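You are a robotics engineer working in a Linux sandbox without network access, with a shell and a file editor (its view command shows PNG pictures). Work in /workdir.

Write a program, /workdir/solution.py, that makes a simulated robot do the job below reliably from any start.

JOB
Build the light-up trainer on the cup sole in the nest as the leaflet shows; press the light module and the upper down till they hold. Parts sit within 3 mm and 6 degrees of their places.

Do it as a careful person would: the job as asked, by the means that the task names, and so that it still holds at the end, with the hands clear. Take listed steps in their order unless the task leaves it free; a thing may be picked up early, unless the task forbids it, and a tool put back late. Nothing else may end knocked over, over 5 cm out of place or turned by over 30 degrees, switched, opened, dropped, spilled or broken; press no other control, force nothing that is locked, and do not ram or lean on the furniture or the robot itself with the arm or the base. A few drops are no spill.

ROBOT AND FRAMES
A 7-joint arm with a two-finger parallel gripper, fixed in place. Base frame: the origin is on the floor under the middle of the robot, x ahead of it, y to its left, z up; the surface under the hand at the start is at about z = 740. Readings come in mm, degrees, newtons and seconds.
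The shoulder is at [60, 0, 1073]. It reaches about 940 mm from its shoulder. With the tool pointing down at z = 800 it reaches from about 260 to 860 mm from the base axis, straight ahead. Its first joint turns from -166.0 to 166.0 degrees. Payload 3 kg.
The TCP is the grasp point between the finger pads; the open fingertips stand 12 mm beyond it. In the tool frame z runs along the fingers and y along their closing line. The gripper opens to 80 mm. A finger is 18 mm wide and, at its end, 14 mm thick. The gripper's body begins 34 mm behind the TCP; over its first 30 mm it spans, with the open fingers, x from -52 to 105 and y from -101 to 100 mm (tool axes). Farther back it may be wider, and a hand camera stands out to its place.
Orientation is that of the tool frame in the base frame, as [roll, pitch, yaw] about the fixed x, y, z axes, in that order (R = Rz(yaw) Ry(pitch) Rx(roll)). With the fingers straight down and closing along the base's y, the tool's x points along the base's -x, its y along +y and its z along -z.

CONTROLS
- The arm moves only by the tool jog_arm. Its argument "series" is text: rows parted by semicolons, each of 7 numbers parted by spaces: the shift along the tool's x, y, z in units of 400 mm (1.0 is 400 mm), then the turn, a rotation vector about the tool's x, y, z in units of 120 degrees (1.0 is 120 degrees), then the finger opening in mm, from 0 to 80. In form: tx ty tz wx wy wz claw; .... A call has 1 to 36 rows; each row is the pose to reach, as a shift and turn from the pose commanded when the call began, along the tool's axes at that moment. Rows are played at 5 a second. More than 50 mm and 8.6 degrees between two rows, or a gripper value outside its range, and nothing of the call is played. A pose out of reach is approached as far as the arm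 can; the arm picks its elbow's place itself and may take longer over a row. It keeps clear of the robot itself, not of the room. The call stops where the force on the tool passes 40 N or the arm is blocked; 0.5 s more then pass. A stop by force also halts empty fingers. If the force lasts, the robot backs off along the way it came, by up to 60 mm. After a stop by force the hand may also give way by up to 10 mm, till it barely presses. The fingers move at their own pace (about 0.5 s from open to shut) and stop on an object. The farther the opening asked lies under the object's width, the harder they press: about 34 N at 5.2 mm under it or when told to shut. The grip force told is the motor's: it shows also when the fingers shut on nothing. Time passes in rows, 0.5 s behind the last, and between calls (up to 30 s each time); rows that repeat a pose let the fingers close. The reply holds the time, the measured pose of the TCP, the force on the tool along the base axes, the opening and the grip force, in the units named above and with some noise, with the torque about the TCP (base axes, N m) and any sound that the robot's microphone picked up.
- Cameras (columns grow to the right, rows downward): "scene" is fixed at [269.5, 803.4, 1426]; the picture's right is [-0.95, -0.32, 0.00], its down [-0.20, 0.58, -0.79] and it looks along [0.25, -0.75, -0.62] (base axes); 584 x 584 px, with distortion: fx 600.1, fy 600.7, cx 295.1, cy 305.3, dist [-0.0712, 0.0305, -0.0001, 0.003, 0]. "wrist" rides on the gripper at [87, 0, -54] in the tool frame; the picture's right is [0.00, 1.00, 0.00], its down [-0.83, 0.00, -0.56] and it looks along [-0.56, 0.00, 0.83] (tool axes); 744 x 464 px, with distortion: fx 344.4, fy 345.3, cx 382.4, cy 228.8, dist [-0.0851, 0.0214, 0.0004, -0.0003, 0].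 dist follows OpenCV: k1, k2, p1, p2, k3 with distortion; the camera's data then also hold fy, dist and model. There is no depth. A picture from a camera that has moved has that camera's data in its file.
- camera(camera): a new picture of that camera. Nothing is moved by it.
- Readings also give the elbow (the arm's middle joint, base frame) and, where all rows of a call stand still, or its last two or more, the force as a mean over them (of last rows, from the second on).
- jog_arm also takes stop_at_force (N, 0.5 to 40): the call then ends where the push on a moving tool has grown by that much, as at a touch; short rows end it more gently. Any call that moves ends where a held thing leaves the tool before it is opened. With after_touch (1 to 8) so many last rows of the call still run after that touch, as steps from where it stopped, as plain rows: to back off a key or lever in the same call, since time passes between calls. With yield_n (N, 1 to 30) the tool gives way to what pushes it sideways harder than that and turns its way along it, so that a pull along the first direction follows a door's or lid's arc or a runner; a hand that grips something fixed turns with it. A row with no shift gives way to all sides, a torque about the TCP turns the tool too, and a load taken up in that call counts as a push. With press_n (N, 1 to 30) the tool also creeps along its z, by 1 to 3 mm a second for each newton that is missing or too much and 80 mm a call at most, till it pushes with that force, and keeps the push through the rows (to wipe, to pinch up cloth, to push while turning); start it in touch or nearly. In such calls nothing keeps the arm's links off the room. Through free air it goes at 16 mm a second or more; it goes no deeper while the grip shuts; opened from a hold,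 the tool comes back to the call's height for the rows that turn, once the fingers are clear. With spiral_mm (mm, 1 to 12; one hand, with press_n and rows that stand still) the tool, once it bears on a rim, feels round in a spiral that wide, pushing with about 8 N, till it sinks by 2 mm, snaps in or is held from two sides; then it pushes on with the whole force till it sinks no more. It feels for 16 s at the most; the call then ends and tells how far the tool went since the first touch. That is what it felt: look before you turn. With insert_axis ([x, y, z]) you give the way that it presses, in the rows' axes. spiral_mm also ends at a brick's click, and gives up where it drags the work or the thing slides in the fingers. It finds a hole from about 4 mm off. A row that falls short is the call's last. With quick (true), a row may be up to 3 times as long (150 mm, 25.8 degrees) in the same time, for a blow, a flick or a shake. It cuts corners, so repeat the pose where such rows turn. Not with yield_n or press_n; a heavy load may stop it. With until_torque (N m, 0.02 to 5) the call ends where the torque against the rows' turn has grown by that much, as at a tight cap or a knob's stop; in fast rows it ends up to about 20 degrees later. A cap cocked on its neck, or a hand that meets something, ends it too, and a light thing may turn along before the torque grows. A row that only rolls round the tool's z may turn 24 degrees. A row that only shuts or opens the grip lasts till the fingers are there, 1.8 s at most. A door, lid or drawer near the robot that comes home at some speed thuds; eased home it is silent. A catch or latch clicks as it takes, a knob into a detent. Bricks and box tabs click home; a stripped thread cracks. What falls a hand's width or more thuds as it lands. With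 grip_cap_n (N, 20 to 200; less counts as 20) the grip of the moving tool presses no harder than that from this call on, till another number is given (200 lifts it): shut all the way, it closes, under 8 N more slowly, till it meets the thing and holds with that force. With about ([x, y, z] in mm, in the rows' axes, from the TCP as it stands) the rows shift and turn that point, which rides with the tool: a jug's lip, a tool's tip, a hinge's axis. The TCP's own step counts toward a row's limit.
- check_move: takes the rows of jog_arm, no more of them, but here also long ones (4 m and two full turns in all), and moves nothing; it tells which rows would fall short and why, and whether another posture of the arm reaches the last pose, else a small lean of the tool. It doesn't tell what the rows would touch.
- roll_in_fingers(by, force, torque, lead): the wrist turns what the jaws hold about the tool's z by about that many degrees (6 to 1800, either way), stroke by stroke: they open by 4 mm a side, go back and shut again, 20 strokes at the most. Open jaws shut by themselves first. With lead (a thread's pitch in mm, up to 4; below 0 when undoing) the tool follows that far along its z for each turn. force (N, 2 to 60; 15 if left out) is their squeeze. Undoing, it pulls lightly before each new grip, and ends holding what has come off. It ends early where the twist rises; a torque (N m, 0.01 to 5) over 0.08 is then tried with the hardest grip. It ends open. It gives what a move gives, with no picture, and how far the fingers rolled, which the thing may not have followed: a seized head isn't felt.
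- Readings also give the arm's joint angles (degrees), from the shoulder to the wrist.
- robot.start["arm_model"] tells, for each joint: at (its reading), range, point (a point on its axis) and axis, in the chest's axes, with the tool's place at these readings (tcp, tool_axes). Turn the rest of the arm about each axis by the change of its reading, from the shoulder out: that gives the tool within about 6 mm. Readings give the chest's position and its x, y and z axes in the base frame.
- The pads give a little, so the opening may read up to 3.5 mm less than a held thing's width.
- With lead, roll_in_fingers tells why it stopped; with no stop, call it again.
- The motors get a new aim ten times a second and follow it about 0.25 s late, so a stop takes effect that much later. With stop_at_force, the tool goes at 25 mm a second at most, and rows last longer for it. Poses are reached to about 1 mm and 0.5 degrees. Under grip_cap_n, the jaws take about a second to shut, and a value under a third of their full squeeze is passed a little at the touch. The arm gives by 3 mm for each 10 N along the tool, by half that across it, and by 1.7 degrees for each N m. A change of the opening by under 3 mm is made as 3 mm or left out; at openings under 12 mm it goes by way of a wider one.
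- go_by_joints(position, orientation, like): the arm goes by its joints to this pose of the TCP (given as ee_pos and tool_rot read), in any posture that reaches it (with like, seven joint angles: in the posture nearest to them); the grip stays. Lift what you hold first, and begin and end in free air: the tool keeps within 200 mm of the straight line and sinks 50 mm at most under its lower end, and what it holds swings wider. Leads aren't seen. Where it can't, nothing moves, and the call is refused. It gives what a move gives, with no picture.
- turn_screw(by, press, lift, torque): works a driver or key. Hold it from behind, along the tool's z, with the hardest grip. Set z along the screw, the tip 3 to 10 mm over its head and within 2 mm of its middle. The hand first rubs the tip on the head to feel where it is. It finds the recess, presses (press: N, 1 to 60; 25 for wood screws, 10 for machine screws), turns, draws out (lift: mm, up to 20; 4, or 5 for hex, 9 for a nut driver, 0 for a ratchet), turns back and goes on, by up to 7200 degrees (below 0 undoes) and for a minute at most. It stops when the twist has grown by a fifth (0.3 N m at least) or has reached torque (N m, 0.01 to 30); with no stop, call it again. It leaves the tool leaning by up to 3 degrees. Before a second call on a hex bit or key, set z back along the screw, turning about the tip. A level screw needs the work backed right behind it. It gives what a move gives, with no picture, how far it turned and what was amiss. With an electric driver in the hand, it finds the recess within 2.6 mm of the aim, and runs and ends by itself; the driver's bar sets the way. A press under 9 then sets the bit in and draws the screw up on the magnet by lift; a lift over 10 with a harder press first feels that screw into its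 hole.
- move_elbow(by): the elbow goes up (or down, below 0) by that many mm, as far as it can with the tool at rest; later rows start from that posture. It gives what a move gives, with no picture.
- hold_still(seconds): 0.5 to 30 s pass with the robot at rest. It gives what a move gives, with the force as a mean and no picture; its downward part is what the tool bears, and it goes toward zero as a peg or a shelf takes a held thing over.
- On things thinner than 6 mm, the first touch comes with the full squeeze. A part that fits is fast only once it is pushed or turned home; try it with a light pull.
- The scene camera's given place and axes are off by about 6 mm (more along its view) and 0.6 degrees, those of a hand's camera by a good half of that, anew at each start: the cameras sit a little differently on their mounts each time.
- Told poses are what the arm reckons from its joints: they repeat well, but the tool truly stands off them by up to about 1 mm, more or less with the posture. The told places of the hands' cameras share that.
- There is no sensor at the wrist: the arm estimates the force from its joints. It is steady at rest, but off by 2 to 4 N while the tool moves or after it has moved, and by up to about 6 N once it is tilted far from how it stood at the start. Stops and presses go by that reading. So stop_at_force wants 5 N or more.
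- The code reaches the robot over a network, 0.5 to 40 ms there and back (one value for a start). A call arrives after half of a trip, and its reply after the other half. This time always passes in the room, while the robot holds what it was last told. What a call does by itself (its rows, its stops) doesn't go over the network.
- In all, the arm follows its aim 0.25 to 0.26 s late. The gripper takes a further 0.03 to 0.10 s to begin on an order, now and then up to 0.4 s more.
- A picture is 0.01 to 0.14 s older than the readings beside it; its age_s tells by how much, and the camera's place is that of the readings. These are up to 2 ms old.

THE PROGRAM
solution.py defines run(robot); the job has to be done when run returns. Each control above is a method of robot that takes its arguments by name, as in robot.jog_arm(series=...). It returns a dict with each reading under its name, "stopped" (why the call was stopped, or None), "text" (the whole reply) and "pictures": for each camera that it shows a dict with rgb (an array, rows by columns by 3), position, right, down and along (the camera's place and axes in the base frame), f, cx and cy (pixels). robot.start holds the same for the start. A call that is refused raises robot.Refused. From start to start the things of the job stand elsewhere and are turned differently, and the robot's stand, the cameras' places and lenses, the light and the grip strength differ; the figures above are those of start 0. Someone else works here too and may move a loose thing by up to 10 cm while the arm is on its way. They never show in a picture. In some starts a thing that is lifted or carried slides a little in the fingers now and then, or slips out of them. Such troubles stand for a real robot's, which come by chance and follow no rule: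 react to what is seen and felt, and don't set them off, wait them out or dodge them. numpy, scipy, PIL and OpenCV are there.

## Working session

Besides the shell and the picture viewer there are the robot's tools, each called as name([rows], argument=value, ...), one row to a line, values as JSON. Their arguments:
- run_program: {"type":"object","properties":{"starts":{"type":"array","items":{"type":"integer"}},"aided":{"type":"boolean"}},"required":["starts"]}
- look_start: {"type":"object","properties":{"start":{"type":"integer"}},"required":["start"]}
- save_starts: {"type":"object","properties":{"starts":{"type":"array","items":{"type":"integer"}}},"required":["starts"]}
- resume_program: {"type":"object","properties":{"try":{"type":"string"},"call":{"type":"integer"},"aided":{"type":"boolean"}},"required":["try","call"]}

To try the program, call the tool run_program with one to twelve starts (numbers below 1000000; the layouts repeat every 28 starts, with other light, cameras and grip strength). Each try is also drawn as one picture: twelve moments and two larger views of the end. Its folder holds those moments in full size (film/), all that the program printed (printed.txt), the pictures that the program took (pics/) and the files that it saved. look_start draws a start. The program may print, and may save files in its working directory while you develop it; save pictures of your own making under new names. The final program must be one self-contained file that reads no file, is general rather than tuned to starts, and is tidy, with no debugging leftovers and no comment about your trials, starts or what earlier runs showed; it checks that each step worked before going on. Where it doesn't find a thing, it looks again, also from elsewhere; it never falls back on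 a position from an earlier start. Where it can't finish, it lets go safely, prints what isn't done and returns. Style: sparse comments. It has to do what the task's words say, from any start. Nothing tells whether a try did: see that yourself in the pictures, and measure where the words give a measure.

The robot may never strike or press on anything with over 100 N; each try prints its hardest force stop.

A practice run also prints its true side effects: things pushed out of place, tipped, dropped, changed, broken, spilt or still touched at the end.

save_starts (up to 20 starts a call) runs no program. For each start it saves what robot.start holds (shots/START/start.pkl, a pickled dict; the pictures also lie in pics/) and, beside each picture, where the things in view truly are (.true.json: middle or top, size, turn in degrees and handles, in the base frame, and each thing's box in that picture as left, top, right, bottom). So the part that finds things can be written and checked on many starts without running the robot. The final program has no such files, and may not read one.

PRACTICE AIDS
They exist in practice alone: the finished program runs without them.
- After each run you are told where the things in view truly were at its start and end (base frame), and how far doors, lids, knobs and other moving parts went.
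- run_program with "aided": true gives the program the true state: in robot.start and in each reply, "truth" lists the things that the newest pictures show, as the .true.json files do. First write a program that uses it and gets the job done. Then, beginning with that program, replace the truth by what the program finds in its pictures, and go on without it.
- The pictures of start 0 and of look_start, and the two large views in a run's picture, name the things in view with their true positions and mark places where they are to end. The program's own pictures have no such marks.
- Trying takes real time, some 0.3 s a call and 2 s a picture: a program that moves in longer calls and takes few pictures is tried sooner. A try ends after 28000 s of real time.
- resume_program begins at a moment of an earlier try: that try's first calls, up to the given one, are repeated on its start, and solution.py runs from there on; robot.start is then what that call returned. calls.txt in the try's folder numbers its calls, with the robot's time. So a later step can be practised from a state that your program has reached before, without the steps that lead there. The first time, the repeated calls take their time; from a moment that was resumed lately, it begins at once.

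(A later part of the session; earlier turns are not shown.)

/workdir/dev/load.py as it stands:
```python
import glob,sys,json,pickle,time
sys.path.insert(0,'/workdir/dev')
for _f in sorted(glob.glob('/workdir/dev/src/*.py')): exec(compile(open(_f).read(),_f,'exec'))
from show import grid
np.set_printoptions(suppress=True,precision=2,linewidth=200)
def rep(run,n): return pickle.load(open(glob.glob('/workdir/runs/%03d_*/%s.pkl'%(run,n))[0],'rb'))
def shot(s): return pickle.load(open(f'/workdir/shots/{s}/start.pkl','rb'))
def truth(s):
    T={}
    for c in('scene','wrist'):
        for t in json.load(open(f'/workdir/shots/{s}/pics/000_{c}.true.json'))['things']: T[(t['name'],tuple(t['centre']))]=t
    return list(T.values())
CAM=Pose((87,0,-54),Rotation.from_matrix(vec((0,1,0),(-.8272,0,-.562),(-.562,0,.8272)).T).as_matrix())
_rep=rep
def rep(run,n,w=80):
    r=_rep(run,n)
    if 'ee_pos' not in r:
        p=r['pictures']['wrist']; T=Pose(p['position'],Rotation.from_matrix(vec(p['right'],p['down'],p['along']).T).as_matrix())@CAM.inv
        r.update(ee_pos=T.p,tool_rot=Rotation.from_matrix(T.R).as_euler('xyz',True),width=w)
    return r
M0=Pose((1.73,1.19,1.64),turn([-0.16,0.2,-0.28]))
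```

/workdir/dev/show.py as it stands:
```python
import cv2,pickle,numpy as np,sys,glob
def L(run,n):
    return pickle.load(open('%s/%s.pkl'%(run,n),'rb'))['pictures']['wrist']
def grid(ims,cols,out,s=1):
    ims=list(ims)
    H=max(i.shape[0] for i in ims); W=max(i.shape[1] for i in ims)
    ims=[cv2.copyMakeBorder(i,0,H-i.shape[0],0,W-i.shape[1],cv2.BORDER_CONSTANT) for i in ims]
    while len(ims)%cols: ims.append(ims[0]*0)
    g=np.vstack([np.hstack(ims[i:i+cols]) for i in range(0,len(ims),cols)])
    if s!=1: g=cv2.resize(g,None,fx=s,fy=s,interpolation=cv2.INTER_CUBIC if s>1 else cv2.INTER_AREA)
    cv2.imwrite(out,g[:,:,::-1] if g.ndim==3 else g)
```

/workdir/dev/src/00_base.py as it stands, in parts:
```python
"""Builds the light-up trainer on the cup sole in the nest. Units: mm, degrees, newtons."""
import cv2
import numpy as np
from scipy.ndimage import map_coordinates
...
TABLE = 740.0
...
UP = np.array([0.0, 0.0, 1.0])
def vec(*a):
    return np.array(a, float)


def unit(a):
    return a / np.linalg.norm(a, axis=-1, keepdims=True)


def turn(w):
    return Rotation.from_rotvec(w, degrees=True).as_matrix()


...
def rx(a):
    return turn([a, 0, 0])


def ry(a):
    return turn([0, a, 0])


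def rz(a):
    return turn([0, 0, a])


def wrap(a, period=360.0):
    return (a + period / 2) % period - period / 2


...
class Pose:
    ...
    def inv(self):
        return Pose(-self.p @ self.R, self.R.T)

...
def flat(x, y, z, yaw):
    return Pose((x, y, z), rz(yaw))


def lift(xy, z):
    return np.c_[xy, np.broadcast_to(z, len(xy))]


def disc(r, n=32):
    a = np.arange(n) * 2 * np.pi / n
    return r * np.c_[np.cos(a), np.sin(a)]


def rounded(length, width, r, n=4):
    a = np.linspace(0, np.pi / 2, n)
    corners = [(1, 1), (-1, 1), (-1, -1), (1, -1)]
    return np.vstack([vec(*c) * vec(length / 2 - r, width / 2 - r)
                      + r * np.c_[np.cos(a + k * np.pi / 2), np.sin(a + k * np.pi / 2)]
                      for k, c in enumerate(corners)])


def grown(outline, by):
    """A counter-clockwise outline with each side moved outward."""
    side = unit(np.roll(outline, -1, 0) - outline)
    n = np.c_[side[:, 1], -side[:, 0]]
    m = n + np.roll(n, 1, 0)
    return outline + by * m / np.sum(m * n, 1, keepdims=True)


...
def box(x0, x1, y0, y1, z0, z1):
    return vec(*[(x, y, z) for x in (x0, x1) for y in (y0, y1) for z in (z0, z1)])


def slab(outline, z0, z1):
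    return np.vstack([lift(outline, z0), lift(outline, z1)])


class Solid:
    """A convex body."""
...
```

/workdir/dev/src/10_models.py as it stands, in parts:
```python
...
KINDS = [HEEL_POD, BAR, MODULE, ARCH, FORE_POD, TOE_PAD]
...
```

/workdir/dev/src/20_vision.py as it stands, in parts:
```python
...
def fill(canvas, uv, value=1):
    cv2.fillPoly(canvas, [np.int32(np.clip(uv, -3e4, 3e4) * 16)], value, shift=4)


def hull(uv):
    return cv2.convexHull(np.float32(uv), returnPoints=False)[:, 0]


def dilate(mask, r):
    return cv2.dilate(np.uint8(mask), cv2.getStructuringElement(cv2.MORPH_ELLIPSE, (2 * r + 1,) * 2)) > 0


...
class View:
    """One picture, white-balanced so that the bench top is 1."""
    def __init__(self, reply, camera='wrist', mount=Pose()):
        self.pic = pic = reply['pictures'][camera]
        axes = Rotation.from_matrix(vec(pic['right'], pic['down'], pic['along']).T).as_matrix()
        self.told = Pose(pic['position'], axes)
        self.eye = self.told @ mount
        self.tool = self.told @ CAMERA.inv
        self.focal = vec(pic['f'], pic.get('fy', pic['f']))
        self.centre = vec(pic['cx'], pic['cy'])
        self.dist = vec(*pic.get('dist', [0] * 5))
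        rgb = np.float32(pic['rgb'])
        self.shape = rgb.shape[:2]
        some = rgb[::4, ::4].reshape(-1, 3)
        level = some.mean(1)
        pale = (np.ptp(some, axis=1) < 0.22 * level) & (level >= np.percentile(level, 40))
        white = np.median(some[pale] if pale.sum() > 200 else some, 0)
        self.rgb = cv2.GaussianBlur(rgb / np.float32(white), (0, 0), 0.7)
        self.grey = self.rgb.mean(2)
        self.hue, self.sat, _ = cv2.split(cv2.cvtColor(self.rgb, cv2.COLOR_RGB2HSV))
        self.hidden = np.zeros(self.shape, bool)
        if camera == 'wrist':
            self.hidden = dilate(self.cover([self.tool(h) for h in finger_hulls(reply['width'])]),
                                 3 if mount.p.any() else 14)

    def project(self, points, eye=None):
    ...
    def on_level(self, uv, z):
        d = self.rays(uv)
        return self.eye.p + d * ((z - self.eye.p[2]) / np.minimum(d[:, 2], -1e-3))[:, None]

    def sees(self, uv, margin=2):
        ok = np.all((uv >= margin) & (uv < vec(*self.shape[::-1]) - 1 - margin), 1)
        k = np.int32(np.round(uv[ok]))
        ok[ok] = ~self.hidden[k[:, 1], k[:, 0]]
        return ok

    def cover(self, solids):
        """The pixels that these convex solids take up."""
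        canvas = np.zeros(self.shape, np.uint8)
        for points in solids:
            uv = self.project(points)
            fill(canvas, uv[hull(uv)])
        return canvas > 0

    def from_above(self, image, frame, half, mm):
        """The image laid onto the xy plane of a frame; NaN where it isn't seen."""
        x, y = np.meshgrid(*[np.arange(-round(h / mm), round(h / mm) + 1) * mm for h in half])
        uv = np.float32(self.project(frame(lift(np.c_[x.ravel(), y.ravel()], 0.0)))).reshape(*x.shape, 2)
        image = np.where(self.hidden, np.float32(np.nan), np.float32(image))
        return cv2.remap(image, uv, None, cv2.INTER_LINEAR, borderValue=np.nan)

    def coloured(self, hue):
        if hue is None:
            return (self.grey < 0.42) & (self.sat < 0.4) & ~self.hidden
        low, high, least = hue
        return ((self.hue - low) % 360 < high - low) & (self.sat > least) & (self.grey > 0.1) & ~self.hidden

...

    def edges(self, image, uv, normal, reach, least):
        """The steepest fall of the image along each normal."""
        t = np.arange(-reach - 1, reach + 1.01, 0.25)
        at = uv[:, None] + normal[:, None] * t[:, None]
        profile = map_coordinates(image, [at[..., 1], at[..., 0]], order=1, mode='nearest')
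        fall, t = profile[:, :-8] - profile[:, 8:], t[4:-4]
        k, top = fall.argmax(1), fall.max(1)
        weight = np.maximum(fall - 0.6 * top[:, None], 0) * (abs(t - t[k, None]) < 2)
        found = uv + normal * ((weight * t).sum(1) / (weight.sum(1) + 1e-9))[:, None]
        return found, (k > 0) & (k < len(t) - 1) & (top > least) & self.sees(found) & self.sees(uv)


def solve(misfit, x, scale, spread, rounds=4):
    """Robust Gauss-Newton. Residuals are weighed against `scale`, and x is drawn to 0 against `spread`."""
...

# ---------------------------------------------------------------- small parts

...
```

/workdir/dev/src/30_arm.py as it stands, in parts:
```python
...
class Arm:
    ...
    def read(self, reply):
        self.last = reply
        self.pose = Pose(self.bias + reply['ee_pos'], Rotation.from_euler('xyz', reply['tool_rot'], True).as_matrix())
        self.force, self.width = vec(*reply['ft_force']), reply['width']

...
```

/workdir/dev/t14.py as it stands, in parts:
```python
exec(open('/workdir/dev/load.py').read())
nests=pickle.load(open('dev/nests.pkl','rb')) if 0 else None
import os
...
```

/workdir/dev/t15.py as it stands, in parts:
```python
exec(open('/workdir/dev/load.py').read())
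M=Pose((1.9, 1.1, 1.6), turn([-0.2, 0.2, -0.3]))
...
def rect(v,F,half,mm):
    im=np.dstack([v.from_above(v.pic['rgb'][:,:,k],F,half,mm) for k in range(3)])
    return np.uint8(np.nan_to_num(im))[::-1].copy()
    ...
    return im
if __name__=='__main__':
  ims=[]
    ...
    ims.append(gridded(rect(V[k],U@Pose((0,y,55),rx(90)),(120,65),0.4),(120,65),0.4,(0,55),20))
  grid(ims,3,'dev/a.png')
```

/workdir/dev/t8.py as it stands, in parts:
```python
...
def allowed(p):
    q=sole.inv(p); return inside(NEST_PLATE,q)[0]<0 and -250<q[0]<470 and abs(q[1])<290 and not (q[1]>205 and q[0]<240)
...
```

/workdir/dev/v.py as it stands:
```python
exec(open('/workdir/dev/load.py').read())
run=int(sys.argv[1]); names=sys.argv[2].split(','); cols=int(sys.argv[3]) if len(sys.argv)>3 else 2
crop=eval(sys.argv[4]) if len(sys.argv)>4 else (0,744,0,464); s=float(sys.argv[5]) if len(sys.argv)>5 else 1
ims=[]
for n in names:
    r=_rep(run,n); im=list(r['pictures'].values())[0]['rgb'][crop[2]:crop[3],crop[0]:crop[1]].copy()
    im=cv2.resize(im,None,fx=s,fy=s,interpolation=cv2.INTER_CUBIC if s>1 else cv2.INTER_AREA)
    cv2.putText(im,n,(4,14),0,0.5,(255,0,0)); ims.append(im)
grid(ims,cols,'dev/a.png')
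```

resume_program(try="023_start0", call=263, aided=true)

```text
start 0: the program ran to its end; ended at 414 s after 30 calls; force stops 0; side effects: none; picture: runs/025_start0/film.png
truly, at the start (base frame, mm): heel pod middle [715.0, -16.0, 747.0], turned -103.0 degrees; heel pod middle [791.0, -176.0, 747.0], turned 96.0 degrees; heel pod middle [521.0, -209.0, 747.0], turned 138.0 degrees; forefoot pod middle [468.0, -222.0, 747.0], turned -56.0 degrees; forefoot pod middle [645.0, -246.0, 747.0], turned -31.0 degrees; light bar middle [589.0, -125.0, 747.0], turned 85.0 degrees; light bar middle [489.0, -314.0, 747.0], turned -155.0 degrees; arch support middle [769.0, -222.0, 747.0], turned -67.0 degrees; toe pad middle [741.0, 45.0, 748.0], turned 159.0 degrees; midsole middle [471.0, 299.0, 744.0], turned 91.0 degrees; light module middle [481.0, 123.0, 747.0], turned 67.0 degrees; lasted upper middle [675.0, 348.0, 774.0], turned 114.0 degrees; side ring middle [549.0, -560.0, 750.0], turned -92.0 degrees
truly, at the end (base frame, mm): heel pod middle [811.0, -93.0, 747.0], turned 99.0 degrees; midsole middle [612.0, 46.0, 774.0], turned -90.0 degrees; lasted upper middle [611.0, 47.0, 836.0], turned -90.0 degrees; cup sole middle [611.0, 47.0, 766.0], turned -90.0 degrees; leaflet middle [932.0, 23.0, 873.0], turned -90.0 degrees
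[([0.5, 3.6, 58.0], -1, 0, [740.0, 855.0])]
 386.3 (497.6 -212.9 854.0 | -179.8 -0.1 63.6) F [-1.3  0.4  0.3] w 60.8 34.1 
[([-0.4, 3.1, 58.0], -1, 0, [740.0, 855.0])]
[([-0.9, 4.0, 88.0], 0, 0, [770.0, 886.0])]
[([0.7, 5.2, 99.5], -1, 0, [803.0, 919.0])]
[([0.7, 4.2, 85.5], -1, 0, [790.0, 905.0])]
 396.6 (609.2 111.1 896.4 | -179.8 -0.3 179.7) F [-1.7 -0.3 -0.4] w 60.8 33.9 stopped in row 8: the force on the tool 
(0.5 -0.4 -4.6 | 0.0 0.2 -0.1)
[([0.7, 4.2, 78.5], -1, 0, [782.0, 898.0])]
[([0.7, 0.2, 75.5], 0, 0, [779.0, 895.0])] [([0.7, 1.2, 4.5], 0, 0, [748.0, 784.0])] [([1.7, 1.2, 12.5], 0, 0, [770.0, 778.0])]
(-0.6 0.9 -2.2 | 0.1 -0.3 -0.1)
 press 10 (-1.0 1.1 -1.9 | 0.1 -0.3 -0.0) [-3.2 -0.8  9.8] []
 press 15 (-1.3 1.3 -1.8 | 0.1 -0.3 -0.0) [-3.7 -0.1 13.6] []
 press 20 (-1.3 1.3 -0.7 | -0.0 -0.4 0.0) [-1.6  0.3 20.2] ['heard: snap']
 press 25 (-1.6 1.3 -0.7 | 0.1 -0.4 0.0) [-3.2 -1.1 23.9] []
 press 30 (-1.8 1.3 -0.7 | 0.1 -0.4 0.0) [-4.8 -0.2 29.3] []
[([0.7, 1.2, 74.5], 0, 0, [778.0, 894.0])] [([0.7, 1.2, 4.5], 0, 0, [748.0, 784.0])]
```

```bash
cd /workdir; cat > dev/t17.py <<'E'
exec(open('/workdir/dev/load.py').read())
N=pickle.load(open('dev/nests.pkl','rb'))
ims=[]
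for s in range(28):
    T=truth(s); p,yaw=N[s]; S=flat(*p[:2],761.6,yaw)
    c=[t for t in T if t['name']=='cup sole']
    if c: S=flat(*c[0]['centre'][:2],761.6,c[0]['yaw'])@flat(-.65,-1.23,0,0)
    sh=S.inv((60,0,1073))
    names={}
    for t in T: names.setdefault(t['name'],[]).append(t)
    print(s,bool(c),'sh',sh[:2].round(),'n',sum(len(names.get(k.name,[])) for k in KINDS),[(n,S.inv(t['centre'])[:2].round().tolist(),t['size'],int(wrap(t['yaw']-S.yaw))) for n in names for t in names[n] if n not in [k.name for k in KINDS]+['cup sole','midsole','lasted upper']][:3])
V=[View(rep(19,'cal%d'%k),'wrist',Pose((1.9, 1.1, 1.6), turn([-0.2, 0.2, -0.3]))) for k in range(5)]
S=flat(609.8,47.7,761.5,-90)
from t15 import rect,gridded
for z in (-13.6,-4,0,4):
    ims.append(np.uint8(np.mean([rect(v,S@flat(100,-40,z,0),(60,50),0.25) for v in (V[0],V[1],V[2],V[3])],0)))
grid(ims,4,'dev/a.png')
E
python dev/t17.py | cut -c1-230
```

```text
0 False sh [  34. -558.] n 10 [('side ring', [594.0, -69.0], [200.0, 62.0, 20.0], -1)]
1 True sh [  40. -617.] n 10 []
2 True sh [ -60. -617.] n 10 []
3 True sh [  48. -550.] n 10 []
4 True sh [   7. -610.] n 10 []
5 True sh [   5. -567.] n 10 []
6 True sh [ 189. -617.] n 10 []
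7 True sh [ -60. -617.] n 10 []
8 True sh [  98. -650.] n 10 []
9 True sh [  -2. -650.] n 10 []
10 True sh [  98. -550.] n 10 []
11 True sh [ -11. -617.] n 10 []
12 False sh [  -5. -676.] n 10 []
13 True sh [ 139. -617.] n 10 []
14 True sh [ 240. -617.] n 10 []
15 False sh [  -3. -619.] n 10 []
16 True sh [  40. -617.] n 10 []
17 True sh [ 189. -667.] n 10 []
18 True sh [  -2. -550.] n 10 []
19 True sh [  98. -550.] n 10 []
20 False sh [ 113. -596.] n 10 []
21 True sh [ 139. -617.] n 10 []
22 True sh [  48. -550.] n 10 []
23 False sh [  90. -619.] n 10 []
24 True sh [  40. -667.] n 10 []
25 False sh [  88. -604.] n 10 []
26 False sh [ -28. -618.] n 10 []
27 False sh [  89. -682.] n 10 []
```

View /workdir/dev/a.png

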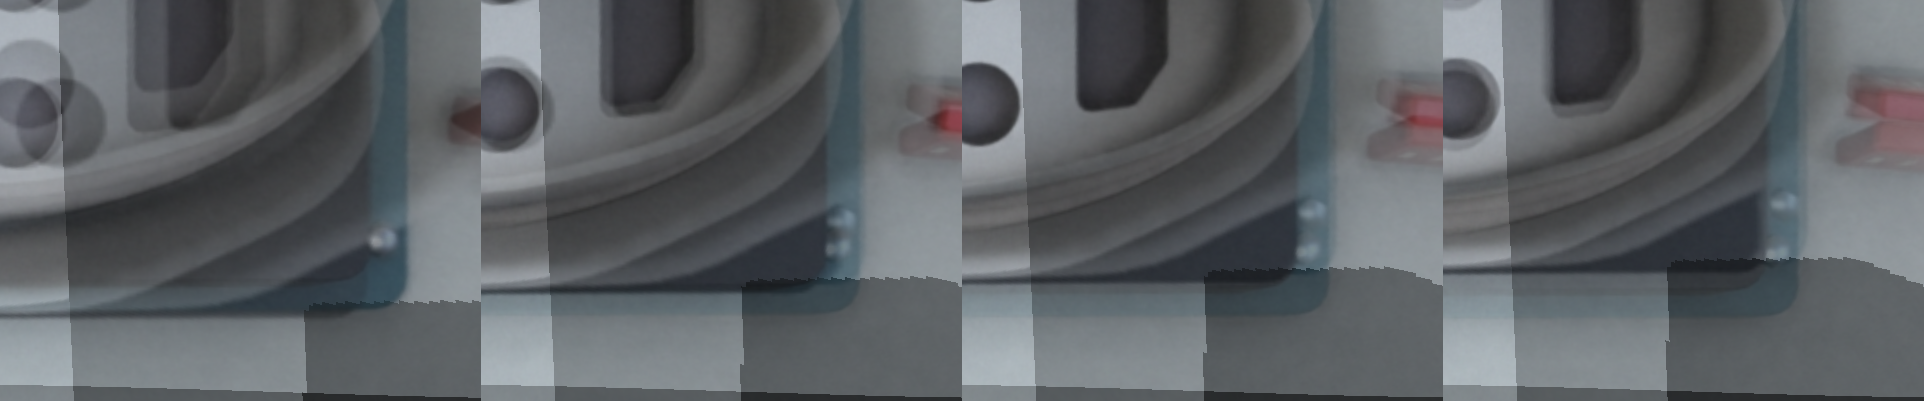

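```bash
cd /workdir; python dev/t15.py; cp dev/a.png dev/b.png; python dev/v.py 6 up00,up01,up02,up03,up05,up07,up09,up11,up13 3 "(120,620,20,400)" 0.9
```

```text
(no output)
```

View /workdir/dev/b.png

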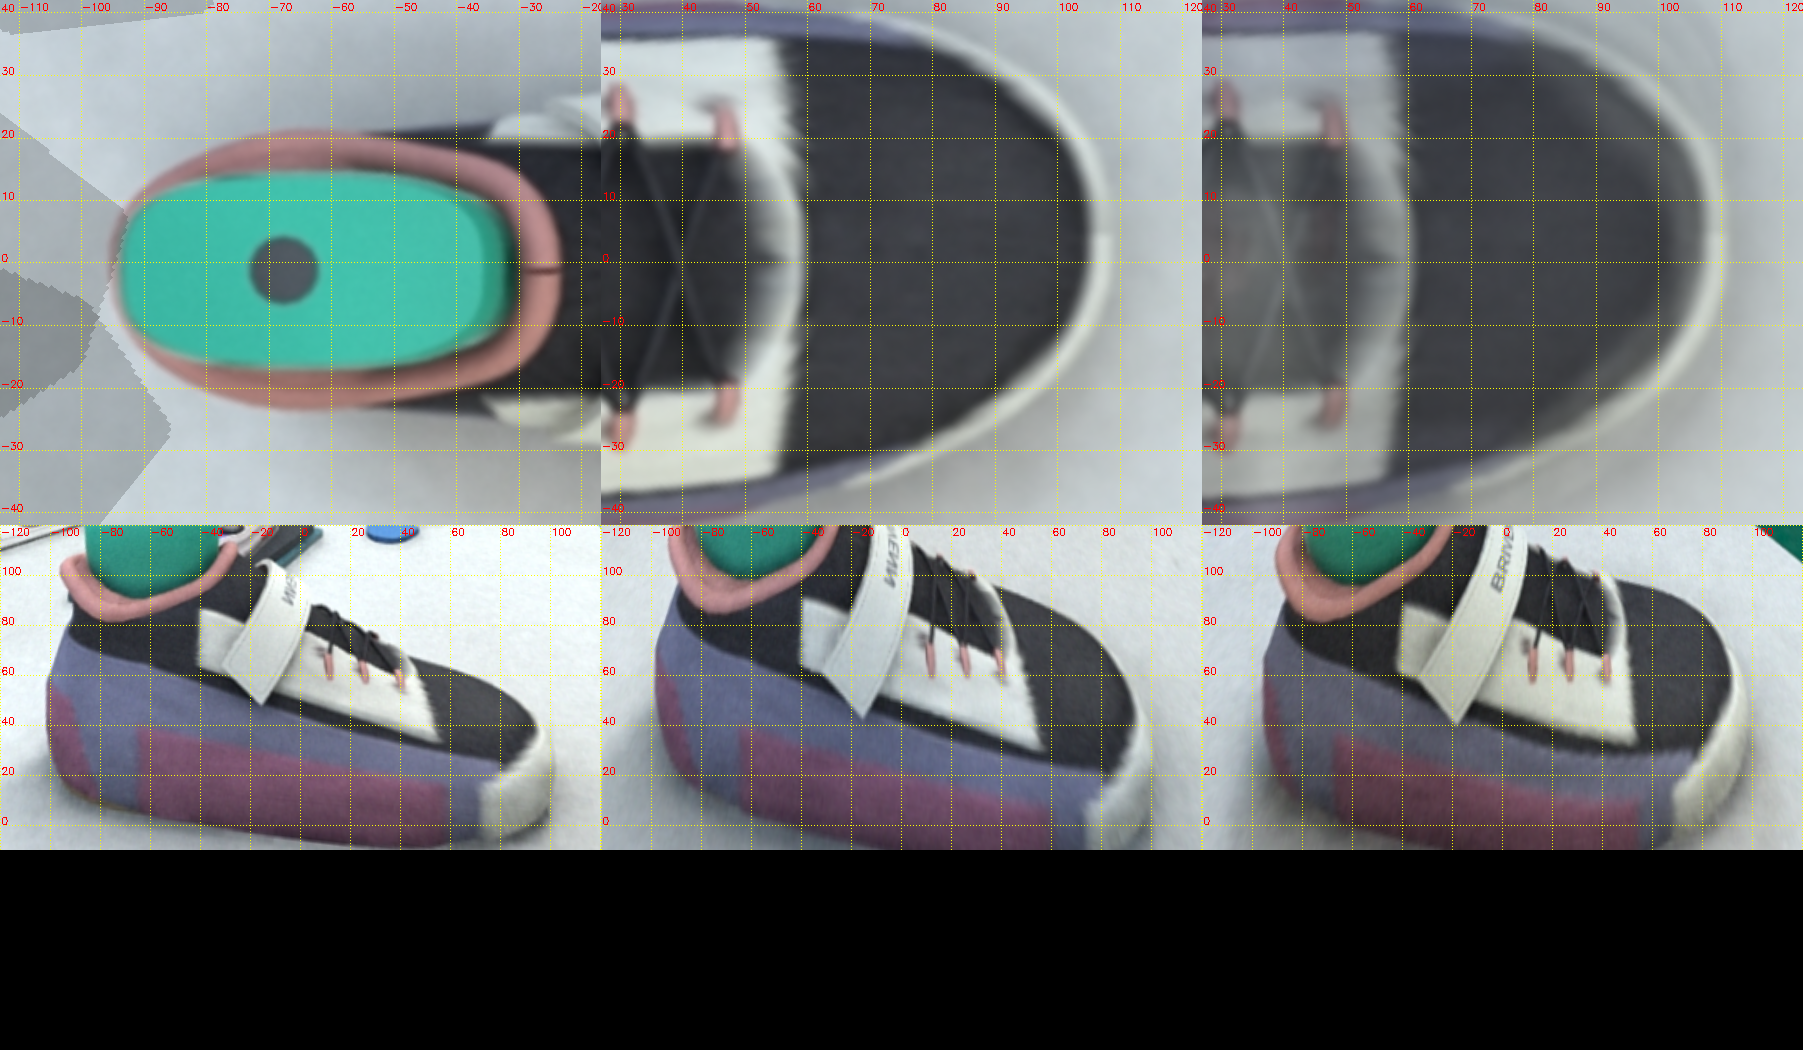

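View /workdir/dev/a.png

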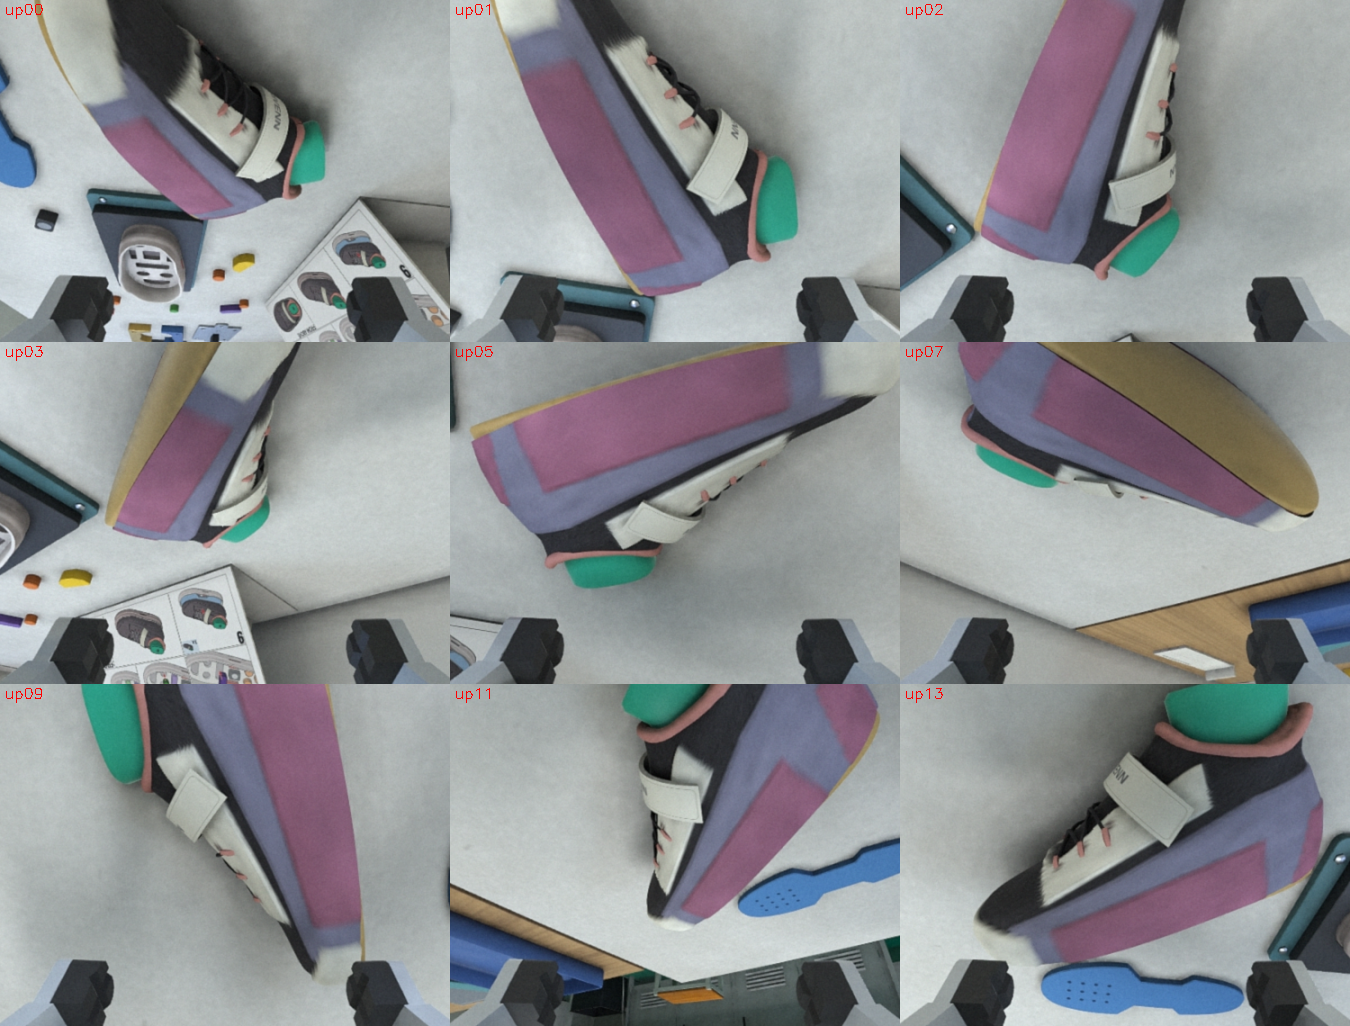

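```bash
cd /workdir; mkdir -p dev/old; cp -r dev/src dev/old/src1; cat > dev/src/10_models.py <<'E'
# ---------------------------------------------------------------- the kit
# The sole's frame: x to the toe, z up, origin on the floor inside the cup.
# Each part's frame has its origin under its middle and lies like the sole's once it is fitted.

FLOOR = 21.6
RIM = 22.0
HEIGHT = 15.0
POCKET_DEPTH = 6.6
MIDSOLE_THICKNESS = 8.0
UPPER_HEIGHT = 115.0
WALL = vec((-108, 0), (-106, -9), (-100, -17), (-90, -23.5), (-80, -27), (-60, -31), (-40, -34), (-20, -36.5),
           (0, -39), (30, -41), (50, -39.6), (70, -34), (90, -24), (100, -17), (108, -6), (110, 5), (107, 17),
           (100, 27.6), (90, 34), (70, 41), (50, 42.4), (30, 42), (0, 39.5), (-20, 37), (-40, 34), (-60, 31.5),
           (-80, 27), (-90, 23.5), (-100, 17), (-106, 9))

# Colours: a range of hue and the least saturation.
RED, ORANGE, YELLOW, GREEN = (-24, 12, 0.33), (13, 34, 0.45), (41, 58, 0.56), (90, 140, 0.25)
MINT, BLUE, PURPLE, PINK, TAN = (148, 182, 0.4), (195, 228, 0.36), (245, 280, 0.33), (300, 345, 0.25), (30, 50, 0.33)
DARK, PALE = 'dark', 'pale'


class Patch:
    """A convex piece of one colour. With `faces`, it shows from that side only."""

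    def __init__(self, colour, points, faces=None):
        self.colour, self.points, self.faces = colour, points, faces
        self.middle = (points.min(0) + points.max(0)) / 2
        self.samples = np.vstack([points.mean(0) + (points - points.mean(0)) * k for k in (0.3, 0.6, 0.85)])

    def shows(self, pose, eye):
        return self.faces is None or unit(pose.inv(eye.p) - self.middle) @ self.faces > 0.3


class Kind:
    """A kind of part. `rests` are the ways it can lie on a level, `period` the turn that maps it onto itself."""

    def __init__(self, name, points, patches, rests, period=360):
        self.name, self.points, self.patches, self.rests, self.period = name, points, patches, rests, period
        self.solid = Solid(points)
        self.middle = (points.min(0) + points.max(0)) / 2
        self.small = np.ptp(points[:, 0]) < 100


def small_kind(name, colour, outline, period, tipped, marks=()):
    inner = grown(outline, -0.8)
    points = np.vstack([lift(inner, 0.0), slab(outline, 0.8, HEIGHT - 0.8), lift(inner, HEIGHT)])
    rests = [Pose(-UP * (points @ R.T)[:, 2].min(), R) for R in [np.eye(3), *tipped]]
    kind = Kind(name, points, [Patch(colour, points), *marks], rests, period)
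    kind.outline = outline
    return kind


def midsole_kind():
    fore = vec((9.5, -20.1), (25.2, -39.1), (45.1, -38.4), (60.2, -35.6), (75.2, -30.6), (91.4, -22.7), (100.2, -15.7),
               (105, -9.3), (107.6, -1.8), (108, 9.4), (105.5, 17.9), (100.8, 24.9), (96.7, 28.7), (88.3, 33.7),
               (79.5, 36.9), (66, 39.9), (53.7, 41.2), (40.3, 41.3), (25.8, 40.2), (9.5, 20.5))
    heel = vec((-32.8, 20.5), (-42.8, 31.6), (-65.8, 28.7), (-81.9, 25), (-93.3, 20.1), (-100.8, 14.5), (-105.4, 6.9),
               (-106.3, -1), (-104.7, -8.1), (-99.4, -15.4), (-91, -20.8), (-76.6, -25.9), (-61.7, -28.8),
               (-43.1, -30.8), (-32.8, -20.1))
    waist = vec((-32.8, -20.1), (9.5, -20.1), (9.5, 20.5), (-32.8, 20.5))
    patches = [Patch(BLUE, slab(piece, 0.5, MIDSOLE_THICKNESS)) for piece in (waist, fore, heel)]
    return Kind('midsole', np.vstack([p.points for p in patches]), patches, [Pose()])


def upper_kind():
    cone = np.vstack([lift(rounded(61, 33, 13) + (-63.5, 0), 97.0), lift(rounded(58, 31.6, 13) + CONE, UPPER_HEIGHT)])
    toe = vec((60, -31, 29), (71, -31, 28), (91, -22, 28), (101, -12, 28), (106, 4, 28), (101, 21, 28), (91, 31, 28),
              (76, 36, 28), (60, 36, 29), (60, -14, 43), (60, 18, 43), (85, 4, 40))
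    side = vec((-66, 29, 4), (-10, 38, 4), (30, 41, 4), (58, 40, 4), (58, 40, 24), (0, 38, 31), (-66, 28, 39))
    patches = [Patch(MINT, cone), Patch(PINK, side, vec(0, 1, 0)), Patch(PINK, side * (1, -0.96, 1), vec(0, -1, 0)),
               Patch(DARK, toe, UP), Patch(TAN, slab(grown(WALL, -2), 0, 3), -UP)]
    body = np.vstack([slab(WALL[::2], 0, 28), slab(rounded(80, 48, 20, 3) + (-62, 0), 60, 100), toe])
    lying = [Pose(38.8 * UP, ry(-4.6) @ rx(roll)) for roll in (96, -96)]
    kind = Kind('lasted upper', np.vstack([body, cone]), patches, [Pose(), *lying])
    kind.body = Solid(body)
    return kind


CONE = vec(-64, 0)
HEEL_POD = small_kind('heel pod', ORANGE, disc(10), 0, [rx(90)])
FORE_POD = small_kind('forefoot pod', GREEN, disc(10), 0, [rx(90)])
BAR = small_kind('light bar', RED, rounded(30, 8, 1.5), 180, [rx(90), ry(90)])
MODULE = small_kind('light module', DARK, rounded(28, 22, 2.5), 180, [rx(90), ry(90)],
                    [Patch(PALE, lift(disc(7.5), HEIGHT), UP)])
ARCH = small_kind('arch support', PURPLE, rounded(18, 48, 4.5), 180, [ry(90)])
TOE_PAD = small_kind('toe pad', YELLOW, vec((-11, -20.5), (-9.5, -21.7), (3, -20), (11, -9), (11, 9), (3, 20),
                                            (-9.5, 21.7), (-11, 20.5)), 360, [ry(-90), ry(90)])
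MIDSOLE, UPPER = midsole_kind(), upper_kind()
KINDS = [UPPER, MIDSOLE, HEEL_POD, BAR, MODULE, ARCH, FORE_POD, TOE_PAD]


class Pocket:
    """A place for a small part. The hand stands turned by `yaw` and shifted by `off` to keep clear of the wall."""

    def __init__(self, kind, x, y, yaw=90, off=(0, 0)):
        self.kind, self.seat, self.yaw, self.off = kind, Pose((x, y, -POCKET_DEPTH)), yaw, vec(*off)
        self.outline = grown(kind.outline, 0.5 if kind.period else 0.42) + (x, y)


POCKETS = [Pocket(HEEL_POD, -89.1, 0, 0, (8, 0)), Pocket(HEEL_POD, -64, 15.5, 105), Pocket(HEEL_POD, -64, -15.5, 75),
           Pocket(BAR, -27, 25, off=(0, -3)), Pocket(BAR, -27, -25, off=(0, 3)), Pocket(MODULE, -29, 0),
           Pocket(ARCH, 9, 0), Pocket(FORE_POD, 44, 20), Pocket(FORE_POD, 44, -16), Pocket(TOE_PAD, 80, 4.1)]
MIDSOLE_SEAT = Pose((0, 0, HEIGHT - POCKET_DEPTH))
UPPER_SEAT = MIDSOLE_SEAT + MIDSOLE_THICKNESS * UP

NEST = [Solid(slab(rounded(296, 138, 8, 2) + (-3, 0), -FLOOR, -12)),
        Solid(slab(rounded(252, 122, 8, 2) + (-2.7, 0), -FLOOR, 0))]
CUP = Solid(slab(grown(WALL, 6.5), -10, RIM))

CAMERA = Pose((86.6, 0, -54), ry(-34.2) @ rz(90))


def finger_hulls(width):
    """What the two fingers hide from the hand camera, in the tool frame."""
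    pad = box(-9, 9, -1, 14, -6, 12)
    shank = np.vstack([box(-9, 9, 8, 15, -6, -6), box(-11, 11, 6, 27, -45, -26)])
    return [(piece + (0, width / 2, 0)) * (1, side, 1) for piece in (pad, shank) for side in (1, -1)]


E
python - <<'E'
s=open('/workdir/dev/src/20_vision.py').read()
a=s.index("    def coloured(self, hue):"); b=s.index("    def edges(self")
s=s[:a]+'''    def coloured(self, colour):
        if colour == DARK:
            return (self.grey < 0.42) & (self.sat < 0.4)
        if colour == PALE:
            return (self.grey > 0.42) & (self.sat < 0.3)
        low, high, least = colour
        return ((self.hue - low) % 360 < high - low) & (self.sat > least) & (self.grey > 0.1)

    def likeness(self, colour):
        """An image that falls off at the outline of a thing of this colour."""
        if colour in (DARK, PALE):
            return np.minimum(self.grey, 0.9) * (1 if colour == PALE else -1)
        middle, half = (colour[0] + colour[1]) / 2, (colour[1] - colour[0]) / 2
        return self.sat * np.clip(1.6 - abs(wrap(self.hue - middle)) / (half + 22), 0, 1)

'''+s[b:]
s=s.replace('''        self.hidden = np.zeros(self.shape, bool)
        if camera''','''        self.coloured, self.likeness = cache(self.coloured), cache(self.likeness)
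        self.hidden = np.zeros(self.shape, bool)
        if camera''')
s=s.replace('''    def from_above(self''','''    def without(self, solids, margin=3):
        """This view with what the solids take up left out."""
        view = copy(self)
        view.hidden = self.hidden | dilate(self.cover(solids), margin)
        return view

    def from_above(self''')
a=s.index("# ---------------------------------------------------------------- small parts")
s=s[:a]+'''# ---------------------------------------------------------------- parts

ON_LEVEL = np.eye(6)[[0, 1, 5]]


class Part:
    def __init__(self, kind, pose, score=1.0):
        self.kind, self.pose, self.score = kind, pose, score
        self.solid, self.middle = kind.solid.at(pose), pose(kind.middle)
        self.upright = pose.tilt < 8


def outline_edges(view, patch, pose, reach):
    """Points on a patch's outline, the edges found near them, the normals there, and how many were in sight."""
    uv = view.project(pose(patch.points))
    a = hull(uv)
    b = np.roll(a, -1)
    s = np.r_[0, np.cumsum(np.linalg.norm(uv[b] - uv[a], axis=1))]
    at = (np.linspace(0, 1, int(np.clip(s[-1] / 2, 24, 160)), endpoint=False) + 0.001) * s[-1]
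    k = np.searchsorted(s, at) - 1
    a, b = a[k], b[k]
    points = patch.points[a] + (patch.points[b] - patch.points[a]) * ((at - s[k]) / (s[k + 1] - s[k]))[:, None]
    tangent = unit(uv[b] - uv[a])
    normal = np.c_[tangent[:, 1], -tangent[:, 0]]
    start = view.project(pose(points))
    found, ok = view.edges(view.likeness(patch.colour), start, normal, reach, 0.1)
    return points[ok], found[ok], normal[ok], max(view.sees(start).sum(), 0.4 * len(ok))


def fit(views, kind, pose, free, reaches, spread=30.0):
    """Moves a pose along the free directions till the part's outlines lie on edges; also gives the share that do."""
    def misfit(x):
        moved = pose.moved(x @ free)
        return np.concatenate([np.sum((v.project(moved(P)) - uv) * n, 1) for v, P, uv, n, _ in seen])

    x, share = np.zeros(len(free)), 0.0
    for reach in reaches:
        now = pose.moved(x @ free)
        seen = [(v, *outline_edges(v, patch, now, reach))
                for v in views for patch in kind.patches if patch.shows(now, v.eye)]
        if sum(len(s[1]) for s in seen) < 10:
            return pose, 0.0
        x = solve(misfit, x, max(0.4, reach / 4), spread, 3)
        share = np.sum(abs(misfit(x)) < (0.8 if kind.small else 2)) / sum(s[-1] for s in seen)
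    return pose.moved(x @ free), share


def filled(view, kind, pose):
    """How much of a part's patches has the right colour at this pose, and how much of them is in sight."""
    right, shown = [], []
    for patch in kind.patches:
        if patch.shows(pose, view.eye):
            uv = view.project(pose(patch.samples))
            seen = view.sees(uv)
            col, row = np.int32(np.round(uv[seen])).T
            right.append(view.coloured(patch.colour)[row, col].sum() / len(uv))
            shown.append(seen.mean())
    return sum(right) / max(sum(shown), 1e-9), np.mean(shown)


def overlap(view, blob, points):
    """Intersection over union of a convex solid's outline with a blob of pixels."""
    uv = view.project(points)
    low = np.int32(np.floor(uv.min(0))) - 1
    size = np.int32(np.ceil(uv.max(0))) + 2 - low
    canvas = np.zeros(size[::-1], np.uint8)
    fill(canvas, (uv[hull(uv)] - uv.mean(0)) * (1 - 1.0 / size.mean()) + uv.mean(0) - low)
    shown = view.sees(np.argwhere(canvas)[:, ::-1] + low, 0).sum()
    k = blob - low
    k = k[np.all((k >= 0) & (k < size), 1)]
    both = canvas[k[:, 1], k[:, 0]].sum()
    return both / (shown + len(blob) - both + 1e-9)


def resting(kind, rest, yaw, point, place):
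    """The pose of a part that rests on the bench with one of its points over a place."""
    pose = flat(0, 0, TABLE, yaw) @ rest
    return pose + (place - pose(point)) * (1, 1, 0)


def disc_side(view, pose):
    """A pose of the light module, turned over if its pale disc shows that to be needed."""
    over = pose @ Pose(HEIGHT * UP, rx(180))
    facing, away = (pose, over) if pose.inv(view.eye.p)[2] > HEIGHT / 2 else (over, pose)
    col, row = view.project(facing(lift(disc(4, 8), HEIGHT))).T
    return facing if np.mean(map_coordinates(view.grey, [row, col], order=1, mode='nearest')) > 0.42 else away


def fit_small(view, kind, blob):
    """The resting pose of a small part that best explains a blob of pixels."""
    tries = []
    for n, rest in enumerate(kind.rests):
        place = view.on_level(blob.mean(0), TABLE + rest(kind.middle)[2])[0]
        span = kind.period or (180 if n else 1)
        poses = [resting(kind, rest, yaw, kind.middle, place) for yaw in range(0, span, 10)]
        fits = np.array([overlap(view, blob, p(kind.points)) for p in poses])
        peaks = [k for k in np.argsort(-fits) if fits[k] >= max(fits[k - 1], fits[(k + 1) % len(fits)])]
        tries += [(fits[k], poses[k]) for k in peaks[:2]]
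    parts = []
    for first, pose in tries:
        if first >= max(0.4, max(t[0] for t in tries) - 0.15):
            pose, share = fit([view], kind, disc_side(view, pose) if kind is MODULE else pose, ON_LEVEL, (5, 3, 2))
            score = (overlap(view, blob, pose(kind.points)) + share) / 2
            parts.append(Part(kind, pose, score - (0.06 if pose.tilt > 8 else 0)))
    return max(parts, key=lambda p: p.score, default=None)


def fit_large(view, kind, contour):
    """The resting pose of the midsole or the upper whose first patch best explains a contour."""
    anchor = kind.patches[0].middle if kind is UPPER else kind.middle
    tries = []
    for rest in kind.rests:
        ring = view.on_level(contour, TABLE + rest(anchor)[2])
        place = vec(*cv2.minAreaRect(np.float32(ring[:, :2]))[0], 0)
        tries += [resting(kind, rest, yaw, anchor, place) for yaw in range(0, 360, 8)]
    parts = []
    for pose in sorted(tries, key=lambda p: -np.prod(np.power(filled(view, kind, p), (1, 0.3))))[:4]:
        pose, share = fit([view], kind, pose, ON_LEVEL, (14, 8, 5, 3))
        right, shown = filled(view, kind, pose)
        parts.append(Part(kind, pose, (right + min(1, share / 0.7)) / 2 * shown ** 0.3))
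    return max(parts, key=lambda p: p.score)


def find_parts(view, kind, allowed):
    """All parts of a kind that rest on the bench, at places that allowed(point) accepts."""
    patch = kind.patches[0]
    mask = cv2.morphologyEx(np.uint8(view.coloured(patch.colour) & ~view.hidden), cv2.MORPH_CLOSE, np.ones((3, 3)))
    parts = []
    for contour in cv2.findContours(mask, cv2.RETR_EXTERNAL, cv2.CHAIN_APPROX_SIMPLE)[0]:
        at = view.on_level(contour[:, 0].mean(0), TABLE + 8)[0]
        if cv2.contourArea(contour) < 25 or not allowed(at):
            continue
        canvas = np.zeros(view.shape, np.uint8)
        cv2.drawContours(canvas, [cv2.convexHull(contour) if kind is MODULE else contour], 0, 1, -1)
        blob = np.argwhere(canvas & ~view.hidden)[:, ::-1]
        uv = view.project(patch.points - patch.middle + at)
        size = len(blob) / cv2.contourArea(np.float32(uv[hull(uv)]))
        if not kind.small:
            parts += [fit_large(view, kind, contour[:, 0])] if size > (2 if kind is MIDSOLE else 0.1) else []
        elif 0.25 < size < 3.5:
            found = [fit_small(view, kind, blob)]
            if size > 1.2 and (not found[0] or found[0].score < 0.6):
                spread = blob - blob.mean(0)
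                side = spread @ np.linalg.eigh(spread.T @ spread)[1][:, 1] > 0
                found = [fit_small(view, kind, blob[half]) for half in (side, ~side)]
            parts += found
    return [p for p in parts if p and p.score > (0.5 if kind.small else 0.6)]


'''
open('/workdir/dev/src/20_vision.py','w').write(s)
s=open('/workdir/dev/src/00_base.py').read()
s=s.replace('import cv2\n','from copy import copy\nfrom functools import cache\n\nimport cv2\n')
open('/workdir/dev/src/00_base.py','w').write(s)
E
cat > dev/t18.py <<'E'
exec(open('/workdir/dev/load.py').read())
M=Pose((1.9, 1.1, 1.6), turn([-0.2, 0.2, -0.3]))
def draw(v,kind,pose,im=None):
    im=v.pic['rgb'].copy() if im is None else im
    for p in kind.patches:
        if p.shows(pose,v.eye):
            uv=v.project(pose(p.points)); cv2.polylines(im,[np.int32(uv[hull(uv)]*16)],True,(255,255,0),1,cv2.LINE_AA,4)
    return im
if __name__=='__main__':
  ims=[]
  for run,U in ((6,Pose((675,348,774),rz(114)@ry(-4.6)@rx(96))@Pose((-.65,-1.23,-58))),(18,flat(443,-183,740,153)@Pose((-.65,-1.23,0)))):
    for k in range(16):
        v=View(rep(run,'up%02d'%k),'wrist',M); t=time.time()
        ps=find_parts(v,UPPER,lambda p:np.linalg.norm(p[:2]-U.p[:2])<300)
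        print(run,k,'%.1fs'%(time.time()-t),[(U.inv@p.pose,round(p.score,2),(U.inv(p.pose((-64,0,110)))-(-64,0,110)).round(1)) for p in ps])
        if k%3==0: ims.append(draw(v,UPPER,ps[0].pose if ps else U))
  grid(ims,3,'dev/a.png',0.85)
  U=flat(471,299,740,91)@Pose((-.65,-1,0))
  for run,n in [(6,'mid%d'%k) for k in range(4)]+[(20,'m0'),(20,'m1')]:
    v=View(rep(run,n),'wrist',M); t=time.time()
    ps=find_parts(v,MIDSOLE,lambda p:np.linalg.norm(p[:2]-U.p[:2])<300)
    print(n,'%.1fs'%(time.time()-t),[(U.inv@p.pose,round(p.score,2)) for p in ps])
E
python dev/t18.py
```

```text
6 0 0.2s [((-4.5 0.1 -2.7 | 0.2 2.4 -0.3), np.float64(0.83), array([ 0.2,  0. , -0.1]))]
6 1 0.1s [((0.5 -0.0 -0.3 | 0.0 0.4 -0.0), np.float64(0.85), array([ 1.3, -0.1,  0.2]))]
6 2 0.1s [((0.9 0.0 0.8 | 0.0 0.1 -0.0), np.float64(0.76), array([1.1, 0. , 0.9]))]
6 3 0.1s []
6 4 0.1s []
6 5 0.1s [((1.4 0.0 1.1 | -0.0 -0.1 0.0), np.float64(0.74), array([1.2, 0. , 0.9]))]
6 6 0.1s [((2.2 -0.1 0.7 | -0.0 -0.3 0.0), np.float64(0.77), array([ 1.6, -0.1,  0.4]))]
6 7 0.1s [((2.9 -0.1 0.7 | -0.0 -0.4 0.0), np.float64(0.61), array([ 2.2, -0.1,  0.3]))]
6 8 0.1s [((3.4 -0.2 0.7 | -0.1 -0.6 0.1), np.float64(0.8), array([ 2.2, -0.2, -0. ]))]
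6 9 0.1s [((1.8 -0.1 0.3 | -0.0 -0.1 0.0), np.float64(0.83), array([ 1.5, -0.1,  0.1]))]
6 10 0.1s [((2.6 -0.4 -1.7 | -0.0 -0.5 0.1), np.float64(0.68), array([ 1.6, -0.3, -2.3]))]
6 11 0.1s []
6 12 0.1s [((6.4 -1.0 -4.7 | -0.2 -2.2 0.2), np.float64(0.79), array([ 2.2, -0.9, -7.3]))]
6 13 0.1s [((5.1 -0.7 -3.4 | -0.2 -2.1 0.2), np.float64(0.75), array([ 1.1, -0.7, -5.8]))]
6 14 0.1s [((4.4 -0.6 -2.9 | -0.2 -2.2 0.2), np.float64(0.72), array([ 0.2, -0.6, -5.4]))]
6 15 0.1s [((-4.5 -0.1 -4.4 | 0.2 3.0 -0.3), np.float64(0.8), array([ 1.4, -0.2, -1.2]))]
18 0 0.3s [((-0.3 0.6 0.0 | 0.0 0.0 0.2), np.float64(0.96), array([-0.3,  0.3,  0. ]))]
18 1 0.1s [((-1.2 -2.6 0.0 | 0.0 0.0 -0.3), np.float64(0.92), array([-1.2, -2.2,  0. ]))]
18 2 0.2s [((-0.3 0.4 0.0 | 0.0 0.0 0.3), np.float64(0.96), array([-0.3,  0.1,  0. ]))]
18 3 0.1s [((-1.0 0.4 0.0 | 0.0 0.0 1.2), np.float64(0.89), array([-1. , -0.9,  0. ]))]
18 4 0.2s [((-0.1 0.1 0.0 | 0.0 0.0 0.4), np.float64(0.96), array([-0.1, -0.3,  0. ]))]
18 5 0.3s [((0.2 0.2 0.0 | 0.0 0.0 0.4), np.float64(0.96), array([ 0.2, -0.2,  0. ]))]
18 6 0.2s [((-2.8 1.6 0.0 | 0.0 0.0 1.4), np.float64(0.87), array([-2.8,  0. ,  0. ]))]
18 7 0.0s []
18 8 0.3s [((0.1 0.0 0.0 | 0.0 0.0 0.3), np.float64(0.96), array([ 0.1, -0.3,  0. ]))]
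18 9 0.2s [((1.4 2.3 0.0 | 0.0 0.0 1.2), np.float64(0.88), array([1.4, 0.9, 0. ]))]
18 10 0.1s []
18 11 0.2s [((0.4 0.4 0.0 | 0.0 0.0 0.2), np.float64(0.96), array([0.4, 0.2, 0. ]))]
18 12 0.1s [((1.7 0.0 0.0 | 0.0 0.0 -0.3), np.float64(0.94), array([1.7, 0.4, 0. ]))]
18 13 0.2s [((-36.6 -178.3 38.8 | 96.0 -4.6 102.1), np.float64(0.65), array([ 147.6, -216.8,  -87.8]))]
18 14 0.1s [((1.6 0.9 0.0 | 0.0 0.0 0.3), np.float64(0.91), array([1.6, 0.6, 0. ]))]
18 15 0.1s []
mid0 0.1s [((0.1 0.8 0.0 | 0.0 0.0 -0.0), np.float64(1.0))]
mid1 0.1s [((0.4 0.1 0.0 | 0.0 0.0 -0.1), np.float64(0.9))]
mid2 0.1s [((0.3 -0.2 0.0 | 0.0 0.0 -0.0), np.float64(1.0))]
mid3 0.1s [((0.6 0.0 0.0 | 0.0 0.0 -0.0), np.float64(1.0))]
m0 0.1s [((0.5 0.4 0.0 | 0.0 0.0 -0.1), np.float64(0.95))]
m1 0.1s [((0.4 0.5 0.0 | 0.0 0.0 -0.1), np.float64(0.9))]
```

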